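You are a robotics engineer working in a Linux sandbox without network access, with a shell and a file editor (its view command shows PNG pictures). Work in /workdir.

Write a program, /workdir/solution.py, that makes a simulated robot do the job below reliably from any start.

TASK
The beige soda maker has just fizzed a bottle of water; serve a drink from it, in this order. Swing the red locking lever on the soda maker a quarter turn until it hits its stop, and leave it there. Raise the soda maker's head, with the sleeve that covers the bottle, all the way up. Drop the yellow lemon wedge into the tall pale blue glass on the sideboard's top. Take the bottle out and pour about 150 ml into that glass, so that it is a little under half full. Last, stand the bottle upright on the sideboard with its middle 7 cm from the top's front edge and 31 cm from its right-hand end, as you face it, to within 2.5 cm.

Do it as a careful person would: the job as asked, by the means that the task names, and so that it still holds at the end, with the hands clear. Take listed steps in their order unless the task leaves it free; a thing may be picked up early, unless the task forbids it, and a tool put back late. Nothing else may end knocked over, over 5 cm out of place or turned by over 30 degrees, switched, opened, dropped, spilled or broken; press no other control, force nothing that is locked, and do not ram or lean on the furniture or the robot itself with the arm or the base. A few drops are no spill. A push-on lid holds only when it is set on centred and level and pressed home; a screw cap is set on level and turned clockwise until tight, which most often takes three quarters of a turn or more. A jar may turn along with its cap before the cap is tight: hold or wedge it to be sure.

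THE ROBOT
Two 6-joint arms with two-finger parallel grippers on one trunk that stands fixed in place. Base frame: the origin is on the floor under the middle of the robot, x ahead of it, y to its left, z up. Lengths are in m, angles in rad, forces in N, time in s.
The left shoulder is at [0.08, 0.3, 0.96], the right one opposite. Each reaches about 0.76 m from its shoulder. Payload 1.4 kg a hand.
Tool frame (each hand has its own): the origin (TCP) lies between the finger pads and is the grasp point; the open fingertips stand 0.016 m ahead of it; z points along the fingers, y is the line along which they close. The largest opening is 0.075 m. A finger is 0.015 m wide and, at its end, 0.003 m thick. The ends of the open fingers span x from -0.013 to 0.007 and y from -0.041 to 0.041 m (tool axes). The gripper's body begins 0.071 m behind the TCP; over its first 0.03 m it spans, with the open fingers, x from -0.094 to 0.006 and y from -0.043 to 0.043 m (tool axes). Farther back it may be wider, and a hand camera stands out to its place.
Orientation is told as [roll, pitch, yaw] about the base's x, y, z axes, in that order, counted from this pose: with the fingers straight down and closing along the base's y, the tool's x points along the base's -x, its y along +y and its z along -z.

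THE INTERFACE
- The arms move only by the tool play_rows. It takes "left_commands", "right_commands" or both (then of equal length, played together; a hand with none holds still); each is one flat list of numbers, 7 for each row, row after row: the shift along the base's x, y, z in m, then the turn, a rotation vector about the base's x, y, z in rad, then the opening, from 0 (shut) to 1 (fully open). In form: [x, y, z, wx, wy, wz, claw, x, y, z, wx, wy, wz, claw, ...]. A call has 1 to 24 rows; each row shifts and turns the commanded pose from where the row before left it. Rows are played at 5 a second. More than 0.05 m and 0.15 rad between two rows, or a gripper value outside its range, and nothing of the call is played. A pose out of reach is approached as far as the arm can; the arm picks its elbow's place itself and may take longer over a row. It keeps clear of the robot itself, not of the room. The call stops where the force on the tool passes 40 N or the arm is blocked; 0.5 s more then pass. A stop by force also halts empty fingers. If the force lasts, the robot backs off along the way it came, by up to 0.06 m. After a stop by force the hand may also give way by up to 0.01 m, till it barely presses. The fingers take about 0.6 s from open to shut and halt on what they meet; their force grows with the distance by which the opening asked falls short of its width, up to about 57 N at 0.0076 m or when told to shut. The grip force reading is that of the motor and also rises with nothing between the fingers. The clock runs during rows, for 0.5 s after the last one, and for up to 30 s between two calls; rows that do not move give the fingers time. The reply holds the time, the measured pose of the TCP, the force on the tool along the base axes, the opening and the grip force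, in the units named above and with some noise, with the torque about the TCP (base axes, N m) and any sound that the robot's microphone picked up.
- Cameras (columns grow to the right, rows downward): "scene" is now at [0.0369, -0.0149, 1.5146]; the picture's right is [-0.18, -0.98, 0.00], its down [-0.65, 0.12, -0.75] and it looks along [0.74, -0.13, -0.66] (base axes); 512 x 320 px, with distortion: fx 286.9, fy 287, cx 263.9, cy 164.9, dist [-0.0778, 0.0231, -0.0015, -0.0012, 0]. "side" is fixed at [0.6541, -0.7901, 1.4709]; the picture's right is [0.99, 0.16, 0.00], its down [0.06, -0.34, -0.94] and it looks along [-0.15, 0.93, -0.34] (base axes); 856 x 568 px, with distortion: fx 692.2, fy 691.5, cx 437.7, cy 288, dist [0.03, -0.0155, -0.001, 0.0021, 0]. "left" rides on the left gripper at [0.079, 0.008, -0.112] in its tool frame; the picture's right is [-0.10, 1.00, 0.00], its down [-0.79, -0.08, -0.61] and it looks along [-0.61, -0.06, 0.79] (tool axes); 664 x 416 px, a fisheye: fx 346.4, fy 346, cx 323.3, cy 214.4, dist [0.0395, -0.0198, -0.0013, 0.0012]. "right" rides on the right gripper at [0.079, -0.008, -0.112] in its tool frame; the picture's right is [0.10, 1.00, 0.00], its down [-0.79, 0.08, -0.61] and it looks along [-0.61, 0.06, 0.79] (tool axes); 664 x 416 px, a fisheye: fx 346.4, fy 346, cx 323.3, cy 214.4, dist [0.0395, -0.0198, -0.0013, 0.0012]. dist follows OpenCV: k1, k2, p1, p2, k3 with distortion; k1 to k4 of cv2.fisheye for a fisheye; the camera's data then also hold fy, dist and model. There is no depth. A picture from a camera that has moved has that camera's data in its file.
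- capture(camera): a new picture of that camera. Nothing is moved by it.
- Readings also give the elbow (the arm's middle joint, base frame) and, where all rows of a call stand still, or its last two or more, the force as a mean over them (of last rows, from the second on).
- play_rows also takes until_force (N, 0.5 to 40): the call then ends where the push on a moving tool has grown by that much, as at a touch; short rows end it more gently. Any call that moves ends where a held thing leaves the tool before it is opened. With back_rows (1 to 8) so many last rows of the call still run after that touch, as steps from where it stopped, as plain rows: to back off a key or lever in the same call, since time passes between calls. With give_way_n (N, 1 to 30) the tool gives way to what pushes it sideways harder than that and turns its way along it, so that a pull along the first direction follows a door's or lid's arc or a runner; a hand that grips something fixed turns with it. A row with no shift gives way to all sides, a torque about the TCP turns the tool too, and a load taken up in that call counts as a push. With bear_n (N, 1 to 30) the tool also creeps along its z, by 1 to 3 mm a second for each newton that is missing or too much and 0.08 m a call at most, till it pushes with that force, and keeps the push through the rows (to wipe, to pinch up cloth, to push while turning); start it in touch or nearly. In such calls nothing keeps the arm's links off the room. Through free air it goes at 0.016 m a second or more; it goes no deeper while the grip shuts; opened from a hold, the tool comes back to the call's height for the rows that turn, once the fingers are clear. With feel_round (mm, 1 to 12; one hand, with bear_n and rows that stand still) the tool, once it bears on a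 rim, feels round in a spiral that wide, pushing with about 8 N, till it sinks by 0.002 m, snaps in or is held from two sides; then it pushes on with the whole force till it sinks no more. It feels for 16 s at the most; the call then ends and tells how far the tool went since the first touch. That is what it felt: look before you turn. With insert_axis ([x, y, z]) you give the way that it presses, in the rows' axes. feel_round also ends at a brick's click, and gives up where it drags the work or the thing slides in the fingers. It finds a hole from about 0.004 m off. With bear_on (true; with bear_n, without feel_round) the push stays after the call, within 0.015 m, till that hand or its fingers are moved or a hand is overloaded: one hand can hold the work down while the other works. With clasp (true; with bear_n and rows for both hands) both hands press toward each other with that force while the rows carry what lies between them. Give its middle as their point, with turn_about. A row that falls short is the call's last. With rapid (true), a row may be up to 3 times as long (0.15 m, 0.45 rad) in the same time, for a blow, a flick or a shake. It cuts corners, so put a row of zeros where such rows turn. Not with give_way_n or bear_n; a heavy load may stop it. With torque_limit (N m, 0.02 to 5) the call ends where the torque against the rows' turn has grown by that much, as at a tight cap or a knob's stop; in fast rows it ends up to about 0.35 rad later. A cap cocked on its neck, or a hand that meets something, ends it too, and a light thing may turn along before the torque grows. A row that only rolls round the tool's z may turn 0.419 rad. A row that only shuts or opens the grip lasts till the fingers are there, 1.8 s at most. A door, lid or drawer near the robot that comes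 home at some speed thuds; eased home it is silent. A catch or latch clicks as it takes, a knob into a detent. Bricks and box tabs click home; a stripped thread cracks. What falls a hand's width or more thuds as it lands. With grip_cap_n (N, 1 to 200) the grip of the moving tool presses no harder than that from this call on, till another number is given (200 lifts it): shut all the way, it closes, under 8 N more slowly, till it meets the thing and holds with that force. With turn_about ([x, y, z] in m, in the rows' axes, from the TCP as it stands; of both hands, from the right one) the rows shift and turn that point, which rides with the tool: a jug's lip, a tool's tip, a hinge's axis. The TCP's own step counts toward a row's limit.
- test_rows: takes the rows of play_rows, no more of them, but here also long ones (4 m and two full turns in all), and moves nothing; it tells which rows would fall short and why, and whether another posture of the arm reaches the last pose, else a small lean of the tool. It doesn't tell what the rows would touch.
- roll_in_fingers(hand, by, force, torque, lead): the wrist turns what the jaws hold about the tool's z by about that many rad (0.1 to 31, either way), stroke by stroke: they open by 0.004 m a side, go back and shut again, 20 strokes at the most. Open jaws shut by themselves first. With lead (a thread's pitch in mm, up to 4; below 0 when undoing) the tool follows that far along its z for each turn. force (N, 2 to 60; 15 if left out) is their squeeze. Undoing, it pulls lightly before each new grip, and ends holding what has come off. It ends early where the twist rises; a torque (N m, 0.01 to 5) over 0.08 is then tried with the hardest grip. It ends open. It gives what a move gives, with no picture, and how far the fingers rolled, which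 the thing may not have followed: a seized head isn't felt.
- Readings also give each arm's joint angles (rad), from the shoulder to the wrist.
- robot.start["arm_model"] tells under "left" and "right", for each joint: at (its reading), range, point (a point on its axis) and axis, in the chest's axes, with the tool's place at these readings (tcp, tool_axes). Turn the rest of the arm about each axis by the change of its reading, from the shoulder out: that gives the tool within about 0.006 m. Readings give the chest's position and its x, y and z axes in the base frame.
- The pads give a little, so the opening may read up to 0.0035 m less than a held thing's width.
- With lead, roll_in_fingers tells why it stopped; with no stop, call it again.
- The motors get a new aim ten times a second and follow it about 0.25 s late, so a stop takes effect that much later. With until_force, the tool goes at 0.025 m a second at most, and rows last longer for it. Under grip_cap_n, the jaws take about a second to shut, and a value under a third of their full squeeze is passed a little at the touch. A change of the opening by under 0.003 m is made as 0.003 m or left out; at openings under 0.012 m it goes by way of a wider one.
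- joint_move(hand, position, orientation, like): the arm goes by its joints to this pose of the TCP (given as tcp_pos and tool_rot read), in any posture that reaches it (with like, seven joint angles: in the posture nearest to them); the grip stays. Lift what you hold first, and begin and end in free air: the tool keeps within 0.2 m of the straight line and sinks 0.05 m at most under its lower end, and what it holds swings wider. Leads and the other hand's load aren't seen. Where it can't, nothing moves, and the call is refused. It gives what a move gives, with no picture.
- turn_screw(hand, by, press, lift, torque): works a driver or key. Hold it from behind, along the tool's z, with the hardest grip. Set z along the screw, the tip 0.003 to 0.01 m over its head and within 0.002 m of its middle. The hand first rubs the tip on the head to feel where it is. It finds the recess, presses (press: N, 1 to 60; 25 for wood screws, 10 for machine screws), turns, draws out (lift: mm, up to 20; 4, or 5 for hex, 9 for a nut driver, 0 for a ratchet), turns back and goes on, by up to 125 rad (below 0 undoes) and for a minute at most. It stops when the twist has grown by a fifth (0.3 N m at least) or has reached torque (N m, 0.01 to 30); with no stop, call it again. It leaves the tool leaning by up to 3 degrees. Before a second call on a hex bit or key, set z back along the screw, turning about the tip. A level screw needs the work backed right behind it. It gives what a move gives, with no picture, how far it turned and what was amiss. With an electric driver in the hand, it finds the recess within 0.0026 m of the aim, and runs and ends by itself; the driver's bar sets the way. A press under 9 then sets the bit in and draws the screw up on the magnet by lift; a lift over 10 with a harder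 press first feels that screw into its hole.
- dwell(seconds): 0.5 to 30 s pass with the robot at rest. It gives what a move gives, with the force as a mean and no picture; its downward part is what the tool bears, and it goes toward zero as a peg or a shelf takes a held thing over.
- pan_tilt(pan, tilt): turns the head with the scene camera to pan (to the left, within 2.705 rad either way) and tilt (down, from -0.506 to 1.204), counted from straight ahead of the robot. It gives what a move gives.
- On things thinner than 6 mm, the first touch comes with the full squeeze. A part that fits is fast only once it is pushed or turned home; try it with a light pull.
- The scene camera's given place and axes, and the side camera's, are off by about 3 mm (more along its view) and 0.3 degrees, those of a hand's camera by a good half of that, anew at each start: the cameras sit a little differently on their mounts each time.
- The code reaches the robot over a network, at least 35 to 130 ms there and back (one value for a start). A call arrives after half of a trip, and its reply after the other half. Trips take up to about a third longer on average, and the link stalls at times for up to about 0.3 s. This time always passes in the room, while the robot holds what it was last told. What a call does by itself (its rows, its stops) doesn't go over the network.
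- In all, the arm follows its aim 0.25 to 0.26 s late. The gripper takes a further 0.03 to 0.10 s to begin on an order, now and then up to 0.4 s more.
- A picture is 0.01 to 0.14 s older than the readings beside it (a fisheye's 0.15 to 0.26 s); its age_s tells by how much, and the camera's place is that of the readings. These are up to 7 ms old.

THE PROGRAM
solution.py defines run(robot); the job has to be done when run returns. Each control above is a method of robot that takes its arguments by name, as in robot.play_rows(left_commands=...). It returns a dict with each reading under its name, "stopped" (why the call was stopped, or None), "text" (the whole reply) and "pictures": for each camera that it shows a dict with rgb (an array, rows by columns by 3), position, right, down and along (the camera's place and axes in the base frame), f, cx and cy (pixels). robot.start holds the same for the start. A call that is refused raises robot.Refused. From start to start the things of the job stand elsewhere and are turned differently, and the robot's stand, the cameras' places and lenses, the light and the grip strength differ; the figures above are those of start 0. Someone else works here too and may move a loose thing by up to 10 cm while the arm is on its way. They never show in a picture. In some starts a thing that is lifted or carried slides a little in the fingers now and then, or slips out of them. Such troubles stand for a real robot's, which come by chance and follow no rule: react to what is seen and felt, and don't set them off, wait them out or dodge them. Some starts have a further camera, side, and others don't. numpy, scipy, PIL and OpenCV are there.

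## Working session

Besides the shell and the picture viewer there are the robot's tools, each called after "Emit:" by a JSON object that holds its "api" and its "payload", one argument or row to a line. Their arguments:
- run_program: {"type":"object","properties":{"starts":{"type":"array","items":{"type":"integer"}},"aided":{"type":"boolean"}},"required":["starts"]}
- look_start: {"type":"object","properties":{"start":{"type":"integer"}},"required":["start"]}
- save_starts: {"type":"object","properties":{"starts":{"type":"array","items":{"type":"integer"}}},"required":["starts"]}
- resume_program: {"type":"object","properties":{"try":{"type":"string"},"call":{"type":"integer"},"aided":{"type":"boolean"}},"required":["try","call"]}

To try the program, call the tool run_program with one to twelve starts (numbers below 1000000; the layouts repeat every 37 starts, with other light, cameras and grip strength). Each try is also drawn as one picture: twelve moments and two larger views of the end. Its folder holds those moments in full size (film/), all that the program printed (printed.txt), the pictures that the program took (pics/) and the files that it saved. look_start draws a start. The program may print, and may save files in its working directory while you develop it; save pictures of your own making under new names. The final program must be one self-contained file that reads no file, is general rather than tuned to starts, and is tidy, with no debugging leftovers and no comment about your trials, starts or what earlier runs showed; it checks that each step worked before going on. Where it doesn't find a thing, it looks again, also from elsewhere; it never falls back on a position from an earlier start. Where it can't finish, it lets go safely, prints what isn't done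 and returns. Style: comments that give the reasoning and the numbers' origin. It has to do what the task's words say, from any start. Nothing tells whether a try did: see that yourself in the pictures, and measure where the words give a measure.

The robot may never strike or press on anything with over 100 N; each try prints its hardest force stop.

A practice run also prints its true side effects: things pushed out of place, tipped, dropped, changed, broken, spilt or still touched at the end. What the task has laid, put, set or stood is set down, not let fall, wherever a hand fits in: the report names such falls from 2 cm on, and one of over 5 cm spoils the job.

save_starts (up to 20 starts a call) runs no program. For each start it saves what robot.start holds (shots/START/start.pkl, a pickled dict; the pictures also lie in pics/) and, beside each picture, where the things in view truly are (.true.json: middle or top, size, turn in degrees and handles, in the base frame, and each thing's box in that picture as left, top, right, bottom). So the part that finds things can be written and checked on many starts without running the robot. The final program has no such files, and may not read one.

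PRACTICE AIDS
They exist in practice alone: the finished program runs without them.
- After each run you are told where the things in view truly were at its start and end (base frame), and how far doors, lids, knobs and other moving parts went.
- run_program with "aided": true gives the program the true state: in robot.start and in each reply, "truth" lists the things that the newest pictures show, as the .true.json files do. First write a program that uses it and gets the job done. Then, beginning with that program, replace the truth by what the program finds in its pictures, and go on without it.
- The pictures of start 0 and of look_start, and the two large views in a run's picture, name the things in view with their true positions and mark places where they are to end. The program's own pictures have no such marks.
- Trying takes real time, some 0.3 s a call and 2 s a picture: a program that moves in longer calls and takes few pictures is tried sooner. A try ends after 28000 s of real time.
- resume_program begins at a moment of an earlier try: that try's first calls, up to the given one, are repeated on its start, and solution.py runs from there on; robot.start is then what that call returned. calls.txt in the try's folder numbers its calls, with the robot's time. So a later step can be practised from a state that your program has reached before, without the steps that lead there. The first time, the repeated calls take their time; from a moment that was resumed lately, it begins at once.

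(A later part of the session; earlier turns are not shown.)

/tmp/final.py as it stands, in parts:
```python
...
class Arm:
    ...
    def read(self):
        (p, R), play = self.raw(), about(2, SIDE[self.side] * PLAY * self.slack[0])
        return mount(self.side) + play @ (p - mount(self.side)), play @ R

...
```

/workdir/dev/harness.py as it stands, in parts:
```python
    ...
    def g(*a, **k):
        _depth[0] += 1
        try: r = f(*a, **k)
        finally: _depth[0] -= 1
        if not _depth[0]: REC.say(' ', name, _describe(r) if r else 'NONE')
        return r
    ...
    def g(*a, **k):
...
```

View /workdir/v/a.png

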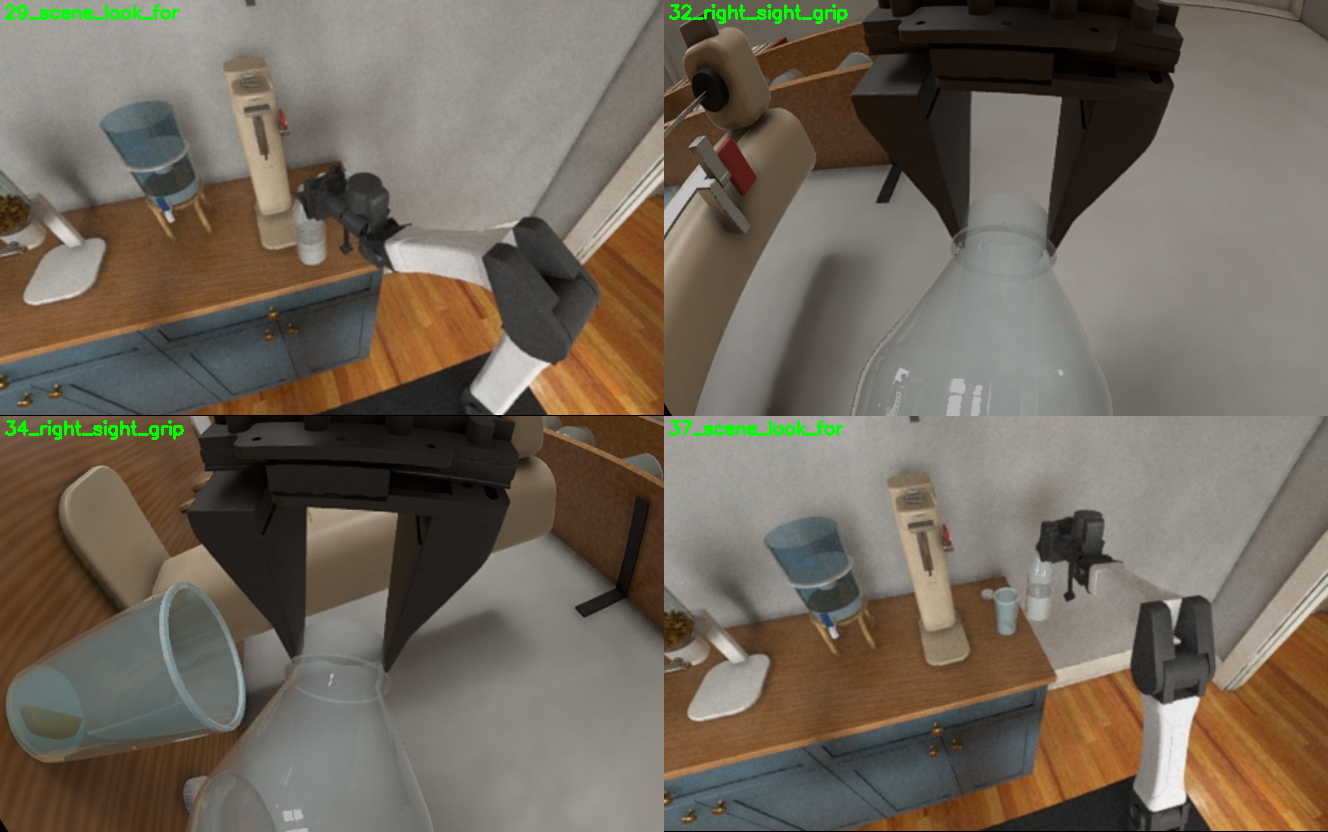

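```bash
cd /workdir && python3 - <<'EOF'
import re,glob
for d in sorted(glob.glob('runs/04[2-9]_*')+glob.glob('runs/05*_*')):
    try: t=open(d+'/log.txt').read()
    except Exception: continue
    if 'BEGIN pour' not in t: continue
    t=t[t.index('BEGIN pour'):]
    ev=[]
    for l in t.split('\n'):
        m=re.match(r'\[\d+ (\d+)s',l)
        if not m: continue
        if g:=re.search(r'set_gap 0.000 -> (\S+)',l): ev.append(f"G{m[1]}:{float(g[1])*1000:.0f}")
        elif g:=re.search(r'sight_grip mouth \[\s*(\S+)',l): ev.append(f"{m[1]}:{g[1]}")
        elif 'left the tool' in l and 'TROUBLE' in l: ev.append(f"LOST{m[1]}")
        elif 'slid in' in l: ev.append('SLID')
        elif 'blocked' in l and 'TROUBLE' in l: ev.append('blk')
    print(d[5:8],d[14:18],' '.join(ev)[:170])
EOF
```

```text
042 10 G124:35 132:-1 136:1 174:0
042 14 G115:36 blk 124:-2 128:-3 153:12
042 20 G122:39 133:1 137:1 170:6 G196:35 199:-8
042 26 G505:35 515:6 519:4 544:4
042 3 G150:35 LOST153 G183:0
042 33 G133:35 144:0 148:-1 175:-2
042 7 G135:35 145:0 149:0 176:-3
044 12 G131:36 136:-1 140:3 162:3 G187:36 190:-5
044 17 G125:38 blk 138:0 142:3 174:0
044 21 G137:36 141:0 145:-2 166:-3
044 27 G188:35 LOST192 G211:34 217:0 221:0 306:0 310:0 420:0 425:0 522:0 538:0 542:0 658:0
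044 28 G212:35 222:-1 226:5 263:5
044 3 G202:35 214:0 218:7 247:2
044 34 G165:35 170:1 173:1 193:-1
044 5 G133:36 137:0 141:0 193:0 G221:35 225:-1
045 19 G160:35 171:3 176:3 202:1
045 25 G131:35 138:2 142:3 164:-1
045 27 G187:35 199:4 204:3 230:0
045 8 G164:35 blk 174:0 179:4 206:7 G230:36 233:2
050 374 G129:35 139:0 144:2 169:0
050 376 G132:36 142:4 147:1 177:4
050 385 G126:36 138:1 143:0 175:0
050 386 G132:36 143:0 148:0 178:0
050 392 G150:35 160:2 165:0 194:0
050 394 G242:35 252:-1 257:-4 287:1
050 399 G142:36 146:1 151:-1 170:2
050 400 G133:37 138:2 143:1 166:0
050 401 G130:35 142:0 146:3 172:0
050 402 G140:37 blk 148:3 153:2 180:6
050 405 G135:35 139:-2 144:0 169:-2
052 409 G210:35 220:2 224:0 249:1
052 410 G163:35 174:3 179:3 206:3
052 411 G120:36 130:1 134:4 160:1
052 418 G302:36 309:0 G332:36 335:0 340:-4 363:0 G387:0
052 420 G192:35 204:6 209:4 237:7
052 423 G139:38 151:3 156:-1 185:0
052 429 G166:36 176:-1 181:2 207:-1
052 434 G212:35 224:0 228:-2 253:-3
052 436 G127:39 132:0 137:1 159:7
052 455 G240:36 246:1 G269:37 272:1 277:0 300:8
053 444 G164:36 174:2 179:0 206:0
053 445 G158:35 163:1 168:-1 194:5 G217:35 220:4 G241:35 244:2
053 452 G141:35 150:0 155:6 181:9
053 453 G200:36 210:4 214:4 237:6
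053 456 G137:38 blk 148:1 152:-1 174:1
053 459 G128:37 140:1 144:1 172:-1
053 462 G146:36 154:1 158:-1 181:1
053 463 G158:35 170:4 174:3 199:3
053 470 G242:38 253:-1 258:0 286:1
053 472 G193:35 204:2 208:1 231:5
053 477 G141:35 152:3 157:4 184:9
053 480 G126:35 138:3 143:1 170:4
054 523 G127:37 132:-2 136:-3 159:3 G185:36 189:1
054 524 G135:38 blk 148:1 152:-2 182:0
054 525 G131:36 142:2 147:3 174:5
054 528 G122:36 129:1 133:0 156:1
054 532 G120:37 129:-1 134:-3 164:4
054 535 G121:38 blk 134:5 139:10 SLID 146:10 LOST154
054 536 G128:35 135:0 139:-3 158:-3
054 538 G122:39 133:4 137:5 170:4
054 539 G145:35 150:0 154:2 172:5
054 541 G122:37 134:2 139:-1 168:-1
054 543 G125:36 133:-1 137:0 163:-1
054 552 G150:36 154:-1 159:1 180:-1
```

```bash
cd /workdir && wc -l src/*.py && cat src/30_arm.py
```

```text
   245 src/10_geom.py
   274 src/20_vision.py
   117 src/25_things.py
   323 src/30_arm.py
   212 src/40_finding.py
   301 src/50_workplace.py
    95 src/55_top.py
   195 src/60_maker.py
   223 src/70_lemon.py
   299 src/80_bottle.py
    66 src/90_run.py
  2350 total
# ---------------------------------------------------------------- one arm

# The joints act like springs with dry friction. Both were measured against the robot's readings.
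STIFFNESS = np.array([80.0, 80.0, 80.0, 16.0, 10.0, 10.0])       # N m per rad
FRICTION = np.array([6.0, 12.5, 7.0, 6.5, 4.5, 4.5]) / 1000      # rad by which a joint stops short
PLAY = 0.003                                                     # of the first, this much doesn't show in its reading
STILL = [0.0] * 6
HAND_CAMERA_ERROR = np.repeat([0.0015, deg(0.17)], 3)            # as the robot's description gives it


def span_table(extra):
    """Spans as read, and as they truly are less the extra by which the bent arm is longer than it reads.

    The extra stems from the elbow's angle, which does ever less as the arm gets straight. The table ends
    where the true span grows no more. The curve was fitted to pictures taken while stretching."""
    bend = np.linspace(3.1, 0.15, 200)
    slope = REACH / 2 * np.sin(bend / 2)
    true = REACH * np.cos((bend - extra * slope / (slope ** 2 + 0.0124 ** 2)) / 2)
    end = np.argmax(np.diff(true, append=0) < 0) + 1
    return REACH * np.cos(bend[:end] / 2), true[:end] - extra


class Arm:
    """Moves one hand. Poses are true ones: the motors' readings, put right by what the camera found."""

    def __init__(self, robot, readings, side):
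        self.robot, self.readings, self.side = robot, readings, side
        self.error = np.zeros(6)                         # from the stance as read to the true one
        self.spans = span_table(0.0)
        self.opening = min(1.0, self.gap() / FULL_GAP)
        self.holds = None                                # the name of what the hand carries
        self.load = np.zeros((0, 4))                     # balls that fill it
        self.push = np.zeros(3)                          # the force that the hand is meant to exert
        self.push_at = np.zeros(3)                       # where it acts, in the tool frame
        self.heard = ""
        self.camera = Fit(np.zeros(6))                   # how far the camera is off on its mount
        self.start_afresh()
        self.in_tool_frame(robot.start["pictures"][side])

    def start_afresh(self):
        """After a stop, the robot goes on from where the hand is."""
        self.slack = np.zeros(6)                         # the way each joint last went, -1 to 1
        self.told = self.raw()                           # the pose that the robot last was told
        self.goal = self.told                            # the pose that it is meant to read
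        self.lead = (np.zeros(3), np.eye(3))             # what trim() found it has to be told on top
        if self.holds != "bottle":
            self.push = np.zeros(3)

    def value(self, name):
        return self.readings[f"{self.side}_{name}"]

    def gap(self):
        return float(self.value("finger_gap"))

    def raw(self):
        R = Rotation.from_euler("xyz", self.value("tool_rot")).as_matrix() @ FINGERS_DOWN
        return np.array(self.value("tcp_pos"), float), R

    def read(self):
        (p, R), play = self.raw(), about(2, SIDE[self.side] * PLAY * self.slack[0])
        return mount(self.side) + play @ (p - mount(self.side)), play @ R

    def unerring(self, pose):
        """The true stance at a pose as read, but for the error."""
        stances = stance_of(self.side, [pose])
        return stretched(stances, np.interp(span_of(stances), *self.spans))

    def true(self, pose):
        return poses_of(self.side, self.unerring(pose) + self.error)[0]

    def pose(self):
        return self.true(self.read())

    def meant(self):
        return self.true(self.goal)

    def as_read(self, poses):
        stances = stance_of(self.side, poses) - self.error
        return poses_of(self.side, stretched(stances, np.interp(span_of(stances), *self.spans[::-1])))

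    def spare(self, poses):
        """The reach that is left at each pose."""
        span = span_of(stance_of(self.side, poses) - self.error)
        return np.minimum(self.spans[1][-1] - span, joints_for(self.side, self.as_read(poses))[1])

    def balls(self, gap):
        return np.vstack([hand_balls(self.side, round(gap, 3)), self.load])

    def hide_in(self, view):
        """Mask this arm in a picture from another camera; 0.015 m more covers the readings' error."""
        p, R = self.pose()
        links, balls = links_at(self.side, joints_for(self.side, [(p, R)])[0])[2][0], self.balls(self.gap())
        for centre, radius in zip(np.vstack([links, p + balls[:, :3] @ R.T]), np.r_[LINK_RADII, balls[:, 3]]):
            depth = (centre - view.eye) @ view.axes[2]
            if depth > 0.1:
                u, v = view.pixel(centre)
                cv2.circle(view.hidden, (int(u), int(v)), int((radius + 0.015) * view.f / depth), 1, -1)

    def rows_for(self, q):
        """Rows that bring the joints to q, against their friction and with the push."""
        P, R, _ = links_at(self.side, q + np.vstack([np.zeros(6), 1e-4 * np.eye(6)]))
        spot = P + R @ self.push_at
        torque = (spot[1:] - spot[0]) @ self.push / 1e-4
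        q = q + FRICTION * self.slack + torque / STIFFNESS
        (p,), (R,), _ = links_at(self.side, q)
        rows = []
        for p, R in between(self.told, (p + self.lead[0], self.lead[1] @ R), 0.048, 0.145):
            rows.append([*(p - self.told[0]), *turn_of(R @ self.told[1].T)])
            self.told = (p, R)
        return rows

    def rows_through(self, poses, speed, push=None):
        """Rows through the poses at that speed (m/s), while the push changes to the one given."""
        step, angle = speed / 5, min(0.13, speed * 1.2)
        fine = along([self.goal] + self.as_read(poses), min(step / 5, 0.002), angle / 5)
        # Near full stretch the true hand strays from its readings unless the elbow goes slowly.
        bend = np.maximum(joints_for(self.side, fine)[0][:, 2] - FOREARM_KINK, 0.25)
        shares = [max(np.linalg.norm(b[0] - a[0]) / step, np.linalg.norm(turn_of(b[1] @ a[1].T)) / angle, elbow / 0.11)
                  for a, b, elbow in zip(fine, fine[1:], np.abs(np.diff(np.log(bend))))]
        cost = np.cumsum([0] + shares)
        push = self.push if push is None else np.asarray(push, float)
        count = max(1, int(np.ceil(max(cost[-1], np.linalg.norm(push - self.push) / 4))))  # 4 N fill a row
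        picks = [np.abs(cost - c).argmin() for c in np.linspace(0, cost[-1], count + 1)[:-1]] + [-1]
        Q, rows = joints_for(self.side, [fine[k] for k in picks])[0], []
        for before, q, self.push in zip(Q, Q[1:], np.linspace(self.push, push, count + 1)[1:]):
            self.slack = np.clip(self.slack + (q - before) / 0.0015, -1, 1)
            rows += self.rows_for(q)
        self.goal = fine[-1]
        return rows

    def play(self, rows, **options):
        """Play rows of (shift, turn), and collect what was heard."""
        for first in range(0, len(rows), 24):
            flat = [float(v) for row in rows[first:first + 24] for v in (*row, self.opening)]
            reply = self.robot.play_rows(**{f"{self.side}_commands": flat}, **options)
            self.readings.update(reply)
            self.heard += "".join(line for line in reply["text"].splitlines() if line.startswith("heard"))
            short = max(map(float, re.findall(r"short by ([\d.]+) m", reply["text"])), default=0)
            if reply["stopped"] or short > 0.006:
                self.start_afresh()
                raise Trouble(f"the {self.side} hand was stopped: {reply['stopped'] or 'out of reach'}")

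    def follow(self, poses, speed=0.1, rest=0, push=None):
        self.play(self.rows_through(poses, speed, push) + [STILL] * rest)

    def hop(self):
        """Go to the pose last worked out by a joint move, which a sagging load can't stop as it stops rows."""
        p, R = self.told
        angles = Rotation.from_matrix(R @ FINGERS_DOWN).as_euler("xyz")
        try:
            self.readings.update(self.robot.joint_move(hand=self.side, position=p.tolist(), orientation=angles.tolist(),
                                                       like=list(self.value("joint angles"))))
        except self.robot.Refused as refusal:
            raise Trouble(f"the {self.side} arm can't go there: {refusal}") from None
        if self.readings["stopped"]:
            raise Trouble(f"the {self.side} hand was stopped with its load: {self.readings['stopped']}")

    def carry(self, poses, push=None):
        """Go through the poses with a load, in hops so short that it neither sloshes nor swings wide."""
        for pose in along([self.meant()] + poses, 0.08, 0.45)[1:]:
            self.rows_through([pose], 0.1, push)
            self.hop()

    def miss(self):
        """Shift and turn from where the hand reads to where it is meant to."""
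        p, R = self.read()
        return self.goal[0] - p, turn_of(self.goal[1] @ R.T)

    def trim(self, within=0.0015, times=3):
        """In free air, make up what the hand still misses its goal by."""
        for _ in range(times):
            d, w = self.miss()
            if np.linalg.norm(d) < within and np.linalg.norm(w) < 12 * within:
                return
            q, now = joints_for(self.side, [self.goal, self.read()])[0]
            self.slack = np.where(np.abs(q - now) > 0.002, np.sign(q - now), self.slack)
            share = min(0.85, 0.02 / np.linalg.norm(d))
            if self.holds != "bottle" and np.linalg.norm(self.lead[0] + share * d) > 0.011:  # friction takes 0.008 m
                raise Trouble(f"something holds the {self.side} hand back")
            self.lead = (self.lead[0] + share * d, turn(share * w) @ self.lead[1])
            rows = self.rows_for(q)
            self.hop() if self.holds == "bottle" else self.play(rows)

    def set_gap(self, gap, **options):
        self.opening = float(np.clip(gap / FULL_GAP, 0, 1))
        self.play([STILL] * 3, **options)

    def has_lost_it(self):
        """Fingers that shut on nothing read under 0.003 m, and the thinnest thing held is 0.012 m wide."""
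        return self.holds is not None and self.gap() < 0.007

    def let_go(self, gap):
        self.holds, self.load = None, self.load[:0]
        self.set_gap(gap, grip_cap_n=200)

    def in_tool_frame(self, picture):
        """The view from this hand, its fingers masked. The open fingers' clearest outline tells how the camera sits."""
        view, (p, R) = View(picture), self.raw()
        view.correct((view.eye - p) @ R - view.eye, R.T)
        if self.gap() > 0.05:
            corners = FINGER_OUTLINE + [0, self.gap() / 2, 0]
            edges = {f"clear edge {k} {sign}": np.linspace(*corners[k:k + 2], 3) * [1, sign, 1]
                     for k in range(len(corners) - 1) for sign in (1, -1)}
            fit = settle(view, lambda x: as_seen(edges, view.eye, x), self.camera.x, np.zeros(6), HAND_CAMERA_ERROR,
                         (5, 3, 1.8, 1.1))
            if fit.score > max(self.camera.score, 0.8):
                self.camera = fit
        view.correct(self.camera.x[:3], turn(self.camera.x[3:]))
        body = rounded_box((-0.094, 0.008), (-0.043, 0.043), (-0.16, -0.066))
        for solid in (finger_points(self.gap(), 1), finger_points(self.gap(), -1), body):
            view.hidden |= view.cover(solid, 6)
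        return view

    def look(self):
        """A picture from this hand, which has to be at rest."""
        reply = self.robot.capture(camera=self.side)
        self.readings.update(reply)
        view, (p, R) = self.in_tool_frame(reply["pictures"][self.side]), self.pose()
        view.correct(p + R @ view.eye - view.eye, R)
        return view

    def learn(self, view, x):
        """Take over that the camera of this view was off by the shift x[:3] and the turn x[3:6]."""
        (p, R), twist = self.pose(), turn(x[3:6])
        true = view.eye + x[:3] + twist @ (p - view.eye), twist @ R
        found, read = stance_of(self.side, [true, self.read()])[:, None]
        if span_of(read)[0] < REACH - 0.025:
            self.spans = span_table((span_of(found) - span_of(read))[0])
        self.error = (found - self.unerring(self.read()))[0]
        view.correct(x[:3], twist)

    @contextlib.contextmanager
    def on_trial(self):
        """What is learnt within is given up again if trouble follows."""
        known = self.error, self.spans
        try:
            yield
        except Trouble:
            self.error, self.spans = known
            raise


# ---------------------------------------------------------------- choosing how to move

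def backed(pose, by, rise=0.0):
    """The pose drawn back along the fingers, but at no less than that slope."""
    return pose[0] - by * np.minimum(pose[1][:, 2], [1, 1, -rise]), pose[1]


class Plan:
    """One way of doing a move: a hand, its opening, its poses, and a cost for being awkward."""

    def __init__(self, arm, gap, poses, cost=0.0, **details):
        self.arm, self.gap, self.poses, self.cost = arm, gap, poses, cost
        self.rise = 0.0  # the least slope at which the hand comes down to its first pose
        self.__dict__.update(details)

    def backed(self, by, k=0):
        return backed(self.poses[k], by, self.rise)

    def gaps(self, blocks, poses=None):
        return clearance(self.arm.side, poses or self.poses, self.arm.balls(self.gap), blocks)

    def way_in(self, blocks, k=0):
        """The clearance on the way to a pose. It counts for less far from it, where the hand goes less exactly."""
        by = np.array([0, 0.015, 0.03, 0.06, 0.1])
        return (self.gaps(blocks, [self.backed(d, k) for d in by]) / np.minimum(1 + by / 0.04, 2)).min()


def best_plan(plans, room, wanted=0.005, least_spare=0.007):
    """The cheapest plan that is in reach and touches nothing, or None.

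    room(plan) is its least clearance. A plan costs the more the less of that, and of spare reach, it has."""
    for arm in {plan.arm for plan in plans}:
        own = [plan for plan in plans if plan.arm is arm]
        spare = arm.spare([pose for plan in own for pose in plan.poses])
        for plan, plan.spare in zip(own, np.minimum.reduceat(spare, np.cumsum([0] + [len(p.poses) for p in own[:-1]]))):
            plan.cost += np.exp(-max(plan.spare, 0) / 0.012)
    best = None
    for plan in sorted((plan for plan in plans if plan.spare > least_spare), key=lambda plan: plan.cost):
        if best and plan.cost >= best.cost - 0.01:
            break
        plan.room = room(plan)
        plan.cost += np.exp(-max(plan.room, 0) / wanted)
        if plan.room > 0 and (not best or plan.cost < best.cost):
            best = plan
    return best


def find_way(arm, start, goal, gap, blocks, risk):
    """Poses from start to goal, or None. Where the direct way isn't clear, the arm draws in or rises for it.

    risk(places) is what it costs to take the hand's load over those places."""
    a, b = stance_of(arm.side, [start, goal])
    plans = []
    for inward, up, share in itertools.product((0, 0.03, 0.06, 0.1, 0.15, 0.22), (0, 0.04, 0.09, 0.16), (0.5, 0.25, 0)):
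        if inward or up or share == 0.5:
            vias = [a + (b - a) * t + [0, -inward, up, 0, 0, 0] for t in (share, 1 - share)]
            stances = np.concatenate([[a]] + [np.linspace(c, d, 9)[1:] for c, d in zip([a] + vias, vias + [b])])
            poses = poses_of(arm.side, stances)
            places = np.array([p for p, _ in poses])
            gone = np.r_[0, np.cumsum(np.linalg.norm(np.diff(places, axis=0), axis=1))]
            plans.append(Plan(arm, gap, poses, 0.8 * gone[-1] + risk(places), gone=gone))

    def room(plan):
        # The ends are given, however tight they are, so that clearance counts for less near them.
        gaps, from_end = plan.gaps(blocks), np.minimum(plan.gone, plan.gone[-1] - plan.gone)
        lack = np.maximum(0.03 - np.where(plan.gone < plan.gone[-1] / 2, gaps[0], gaps[-1]), 0)
        return (gaps + lack * np.maximum(1 - from_end / 0.08, 0)).min() - 0.008

    best = best_plan(plans, room, 0.015, min(0.004, arm.spare([start])[0] - 0.002))
    return best and best.poses[1:]


def thinned(start, poses, step=0.075, angle=0.42):
    """Few of these poses, the last among them, yet so many that they lie within a hop of each other."""
    kept = [start]
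    for pose, after in zip(poses, poses[1:]):
        if len(between(kept[-1], after, step, angle)) > 1:
            kept.append(pose)
    return kept[1:] + poses[-1:]
```

```bash
cd /workdir && cat src/50_workplace.py
```

```text
# ---------------------------------------------------------------- the workplace

# How far a hand's camera may be off (m, rad): in a new posture, and a short move after a fix.
FAR_OFF, NEARLY_RIGHT = (0.012, 0.05), (0.005, 0.02)


class Workplace:
    """What is known of the things, and the two arms that work on them."""

    def __init__(self, robot):
        self.robot, self.readings = robot, dict(robot.start)
        self.arms = [Arm(robot, self.readings, side) for side in SIDE]
        self.parked = set()
        self.head_error = np.zeros(6)
        self.maker = self.maker_at_first = self.top = self.glass = self.filter = None
        self.glass_floor = None      # its colours when the glass was last seen from the head
        self.bottle = None           # its foot, while it stands
        self.grip = None             # how it sits in the hand
        self.slides = 0              # how often it was seen to have slid there
        self.fill = None             # the ml in the bottle
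        self.poured = 0.0            # the ml in the glass
        self.lines_before = None     # what looked like water in it before any ran
        self.lemon_served = False
        self.lift_force = 13.5       # N: the maker's head slides from about 13 N on
        self.nudge_force = 6.5       # N: the maker turns on the top from about 7 N on
        self.plan = self.pick = None  # the plan under way, and the one by which the wedge was picked up
        self.failed = []             # the plans that went wrong in this step

    def holder(self, name):
        return next((arm for arm in self.arms if arm.holds == name), None)

    def other(self, arm):
        return next(other for other in self.arms if other is not arm)

    def bottle_is_inside(self):
        return self.bottle is not None and np.linalg.norm(self.bottle - self.maker.place(BASE_TOP * UP)) < 0.005

    def under(self, point):
        """The spot under the point, on the maker's base or else on the top."""
        spot = point * [1, 1, 0] + TOP * UP
        return spot + (BASE_TOP - TOP) * UP * (distance_to(self.maker.body_blocks()[:1], spot + 0.005 * UP) < 0)

    # ------------------------------------------------------------ looking from the head

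    def picture(self, camera="scene"):
        view = View(self.robot.capture(camera=camera)["pictures"][camera])
        if camera == "scene":
            view.correct(self.head_error[:3], turn(self.head_error[3:]))
        for arm in self.arms:
            arm.hide_in(view)
        return view

    def look_for(self, name, finder):
        """What the finder makes of a picture; if need be with the arms away, the head turned, or from the side."""
        found = finder(self.picture())
        if found is None:
            self.park(*self.arms)
            found = finder(self.picture())
        pan, tilt = self.readings["head pan, tilt"]
        turns = 0
        for left, down in ((0.35, 0), (-0.35, 0), (0, 0.25), (0.8, 0), (-0.8, 0)):
            if found is None:
                self.robot.pan_tilt(pan=pan + left, tilt=min(tilt + down, 1.2))
                found, turns = finder(self.picture()), turns + 1
        if turns and self.maker:
            self.robot.pan_tilt(pan=pan, tilt=tilt)
        if found is None and "side" in self.robot.start["pictures"]:
            found = finder(self.picture("side"))
        if found is None:
            raise Trouble(f"{name} isn't to be seen")
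        return found

    def survey(self):
        self.maker, self.head_error = self.look_for("the soda maker", find_maker)
        self.maker_at_first, self.bottle = self.maker.changed(), self.maker.place(BASE_TOP * UP)
        self.locate_top()
        self.locate_glass()
        self.locate_top()  # a glass that stands before the top's end is taken for that end, until it is masked
        self.filter = find_near(self.picture(), FILTER, self.maker.place([0.08, 0.24, TOP]), 0.08)

    def locate_top(self):
        def finder(view):
            if self.glass is not None:
                view.hidden |= view.cover(self.glass + GLASS["clear glass"], 2)
            return find_top(view, self.maker)

        self.top = self.look_for("the sideboard's corner", finder)

    def is_free(self, spots, beyond=0.0):
        """Which spots lie on the top, or that far beyond its end, and in front of or beside the maker."""
        (a, b, _), (depth, from_end, _) = self.maker.local(spots).T, self.top.local(spots).T
        return (depth > 0) & (depth < TOP_DEPTH) & (from_end > -beyond) & (b < 0.5) & ((abs(b) > 0.07) | (a < -0.07))

    def overhang(self, spots):
        """How far each spot lies outside where a falling wedge would stay on the top: 0.07 m within its edges."""
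        return np.maximum(0.07 - self.top.local(spots)[..., :2].min(-1), 0)

    def locate_glass(self):
        """It is sought all over the top at first, and later as far off as someone may have moved it."""
        steps = np.arange(-0.05, 1.0, 0.008)
        spots = self.top.place([[a, b, 0] for a in steps[(steps > 0.025) & (steps < TOP_DEPTH)] for b in steps])
        a, b, _ = self.maker.local(spots).T
        spots = spots[self.is_free(spots, 0.05) & ((b < 0) | (a < -0.09))]  # the water filter on the left is blue, too
        if self.glass is not None:
            spots = spots[np.linalg.norm(spots - self.glass, axis=1) < 0.12]
        if self.bottle is not None:  # the full bottle looks much like it
            spots = spots[np.linalg.norm((spots - self.bottle)[:, :2], axis=1) > BOTTLE_R + GLASS_R]

        def finder(view):
            foot = find_glass(view, spots)
            return None if foot is None else (foot, floor_colours(view, foot))

        last, self.glass = self.glass, None
        try:
            last, self.glass_floor = self.look_for("the glass", finder)
        finally:
            self.glass = last

    def locate_maker(self):
        """Pushes shuffle the maker by some millimetres, and the bottle in it."""
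        inside = self.bottle_is_inside()

        def finder(view):
            steps = np.array(list(itertools.product((0, -0.015, 0.015), (0,), (0, 0.1, -0.1, -0.2, -0.3))))
            fit = seek(view, lambda x: self.maker.changed(x=x[0], y=x[1], yaw=x[2]).solids(inside),
                       np.r_[self.maker.origin[:2], self.maker.yaw] + steps, np.array([0.02, 0.02, 0.15]), 40)
            return fit.x if fit.score > GOOD_FIT and len(fit.hits) > 100 else None

        x, y, yaw = self.look_for("the soda maker", finder)
        self.maker = self.maker.changed(x=x, y=y, yaw=yaw)
        if inside:
            self.bottle = self.maker.place(BASE_TOP * UP)

    def read_lever(self):
        """The head's camera reads it to within 8 degrees. That tells a lever gone astray, but not one at its stop."""
        fit = fit_moving(self.picture(), self.maker, "lever", *HEAD_CAMERA_ERROR[2:4])
        if min(fit.score, fit.part("flag")) > GOOD_FIT + 0.1 and abs(fit.x[6] - self.maker.lever) > deg(13):
            self.maker.lever = float(np.clip(fit.x[6], 0, deg(80)))

    def locate_bottle(self):
        """It is sought where it was let go, and then as far off as someone may have moved it."""
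        def finder(view):
            for within, z in itertools.product((0.04, 0.11), {self.bottle[2]: 0, TOP: 0}):
                foot = find_near(view, BOTTLE, self.bottle * [1, 1, 0] + z * UP, within)
                if foot is not None and self.under(foot)[2] == z and self.top.local(foot)[:2].min() > 0:
                    if distance_to(self.blocks("bottle", "top", "base"), foot + 0.01 * UP) > BOTTLE_R / 2:
                        may_lean = distance_to(self.maker.body_blocks()[:1], foot) < BOTTLE_R + 0.025
                        return under_neck(view, foot) if may_lean else foot
            return None

        self.bottle = self.look_for("the bottle", finder)

    def look_round(self):
        """With the empty hands out of the way, see anew how the maker and the glass stand."""
        self.park(*(arm for arm in self.arms if not arm.holds))
        self.locate_maker()
        self.read_lever()
        self.locate_glass()

    # ------------------------------------------------------------ moving

    def blocks(self, *without):
        """What the arms keep clear of. Until the glass is found, it may stand anywhere ahead."""
        maker, top, parts = self.maker, self.top, {}
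        if maker:
            base, *body = maker.body_blocks()
            parts.update(base=[base], body=body, head=maker.head_blocks(), lever=maker.lever_blocks())
            # Other appliances stand to its left. If the nearest, a water filter with a tap, isn't seen, room is left.
            parts["others"] = [block(maker.place([0.22, 1.165, 0]), maker.yaw, 0.25, 1.0, 0, 1.3)]
        if self.filter is not None:
            tap = self.filter - 0.1 * heading(maker.yaw)
            parts["others"] = [post(self.filter, 0.09, TOP, 1.23), block(tap, maker.yaw, 0.035, 0.02, 0.98, 1.07)]
        if top:
            parts["top"] = [block(top.place([0.5, 1.0, 0]), top.yaw, 0.5, 1.0, 0, TOP)]
            parts["wall"] = [block(top.place([TOP_DEPTH + 0.5, 0, 0]), top.yaw, 0.5, 3.0, 0, 3.0)]
            far_left = top.local(maker.origin)[1] + 1.4
            parts["others"].append(block(top.place([0.6, far_left, 0]), top.yaw, 0.5, 1.0, 0, 1.3))
        if self.bottle is not None:
            parts["bottle"] = bottle_blocks(self.bottle)
        parts["glass"] = [block([2.3, 0], 0, 2.0, 3.0, 0, RIM - 0.03) if self.glass is None
                          else post(self.glass, GLASS_R + 0.004, TOP, RIM)]
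        return [row for name, rows in parts.items() if name not in without for row in rows]

    def choose(self, plans, room, **options):
        """The best plan, or None. One that is much like a plan that went wrong costs more."""
        for old, plan in itertools.product(self.failed, plans):
            if plan.arm is old.arm:
                plan.cost += 0.3 * np.exp(-np.linalg.norm(plan.poses[0][1] - old.poses[0][1]) / 0.3)
        return best_plan(plans, room, **options)

    def travel(self, arm, pose, gap=None):
        """Take one hand to a pose in free air. The other waits aside, so that the two never meet."""
        self.park(self.other(arm))
        self.go(arm, pose, gap)

    def go(self, arm, pose, gap=None):
        self.parked.discard(arm)
        way = find_way(arm, arm.meant(), pose, max(arm.gap(), gap or 0), self.blocks(),
                       lambda places: 12 * self.overhang(places).mean() if arm.holds == "wedge" else 0)
        if way is None:
            raise Trouble(f"the {arm.side} hand has no clear way")
        if gap is not None:
            arm.opening = gap / FULL_GAP
        if arm.holds == "bottle":
            arm.carry(thinned(arm.meant(), way))
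        else:
            arm.follow(way, 0.2, rest=1)

    def park(self, *arms):
        """Draw these arms in above the things, and swing them out of the head's view."""
        for arm in arms:
            if arm not in self.parked:
                p, R = arm.meant()
                if p[2] < TOP + 0.05 and arm.spare([(p + 0.05 * UP, R)])[0] > 0.004:
                    arm.follow([(p + 0.05 * UP, R)], 0.2)
                ahead = bearing(arm.side, self.maker.origin) if self.maker else 0.0
                swing = np.clip(ahead + SIDE[arm.side] * deg(70), deg(-80), deg(80))
                height, pitch = (1.27, GRIP_PITCH) if arm.holds == "bottle" else (1.12, -0.3)
                self.go(arm, (mount(arm.side) * [1, 1, 0] + 0.36 * heading(swing) + height * UP, aim(swing, pitch)))
                self.parked.add(arm)

    def back_off(self):
        """After trouble, give up what has slipped out, and take each empty hand out the way it came."""
        for arm in self.arms:
            if arm.has_lost_it():
                if arm.holds == "bottle":
                    self.bottle = self.under(arm.pose()[0])
                arm.let_go(0.04)
            if arm not in self.parked and arm.holds != "bottle":
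                if not arm.holds and arm.opening == 0 and arm.gap() > 0.007:
                    arm.let_go(FULL_GAP)
                pose = arm.pose()
                tight = clearance(arm.side, [pose], arm.balls(arm.gap()), self.blocks())[0] < 0.03
                arm.follow([backed(pose, 0.08 * tight)], 0.06, push=0 * UP)

    # ------------------------------------------------------------ looking from the hands

    def fix(self, arm, off=NEARLY_RIGHT, least=GOOD_FIT):
        """Correct the arm by a picture of the maker. Returns whether that was made out."""
        view = arm.look()
        fit = camera_error(view, self.maker.solids(self.bottle_is_inside()), *off)
        if fit.score < least or len(fit.hits) < 60:
            return False
        arm.learn(view, fit.x)
        return True

    def fix_by_glass(self, arm, off):
        """Correct the arm by the glass. That alone tells little of the camera's turn, so the maker counts at first."""
        view, before, glass = arm.look(), arm.pose()[0], moved({**GLASS, **GLASS_INSIDE}, self.glass)
        rough = camera_error(view, {**self.maker.solids(self.bottle_is_inside()), **glass}, *off)
        fit = slight_error(view, glass, rough.x)
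        with arm.on_trial():
            arm.learn(view, fit.x)
            # A correction that is too large for the arm means that the glass was moved.
            too_large = np.linalg.norm(arm.pose()[0] - before) > 2 * off[0] + 0.012
            if too_large or min(rough.score, fit.score) < 0.9 * FAIR_FIT:
                raise Trouble("the glass isn't where it was seen")

    def measure(self, arm, name, expected, off=NEARLY_RIGHT):
        """Correct the arm, and read the maker's lever or lift. Returns the reading and its uncertainty.

        From close by, the head may hide the part. So a second look is taken from farther back."""
        parts, values = MOVING[name]
        for back in (0, 0.07):
            if back:
                arm.follow([backed(arm.meant(), back, 0.4)], 0.08, rest=1)
            view = arm.look()
            for off in {off: 0, FAR_OFF: 0}:
                fit = fit_moving(view, self.maker.changed(**{name: expected}), name, *off)
                if fit.score > GOOD_FIT and fit.part(parts[0]) > 0.35:
                    arm.learn(view, fit.x)
                    return float(np.clip(fit.x[6], 0, values[-1])), fit.error[6]
        raise Trouble(f"the maker's {name} can't be made out")

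    def stand_off(self, plan):
        """Take the hand to where it points at the plan's first pose, and an error of 0.04 m does no harm."""
        poses = [plan.backed(by) for by in (0.06, 0.08, 0.1, 0.12, 0.15)]
        gaps = np.minimum(plan.gaps(self.blocks(), poses), 0.04)
        self.plan = plan
        self.travel(plan.arm, poses[gaps.argmax()], plan.gap)

    def check_reach(self, plan):
        """Correcting an arm may show that it doesn't get as far as planned."""
        if plan.arm.spare(plan.poses).min() < min(plan.spare / 2, 0.004):
            self.plan = None  # the plan wasn't at fault
            raise Trouble(f"the {plan.arm.side} arm is shorter than it reads")

    def approach(self, plan):
        """Take the hand to the plan's first pose. The arm is corrected far off, and again 0.03 m short of it."""
        arm = plan.arm
        self.stand_off(plan)
        if not self.fix(arm, FAR_OFF):
            raise Trouble(f"the {arm.side} hand can't make out the maker")
        self.check_reach(plan)
        arm.follow([plan.backed(0.03)], 0.07)
        arm.trim(0.003)
        self.fix(arm)
        arm.follow([plan.poses[0]], 0.04)
        arm.trim(0.0012)
```

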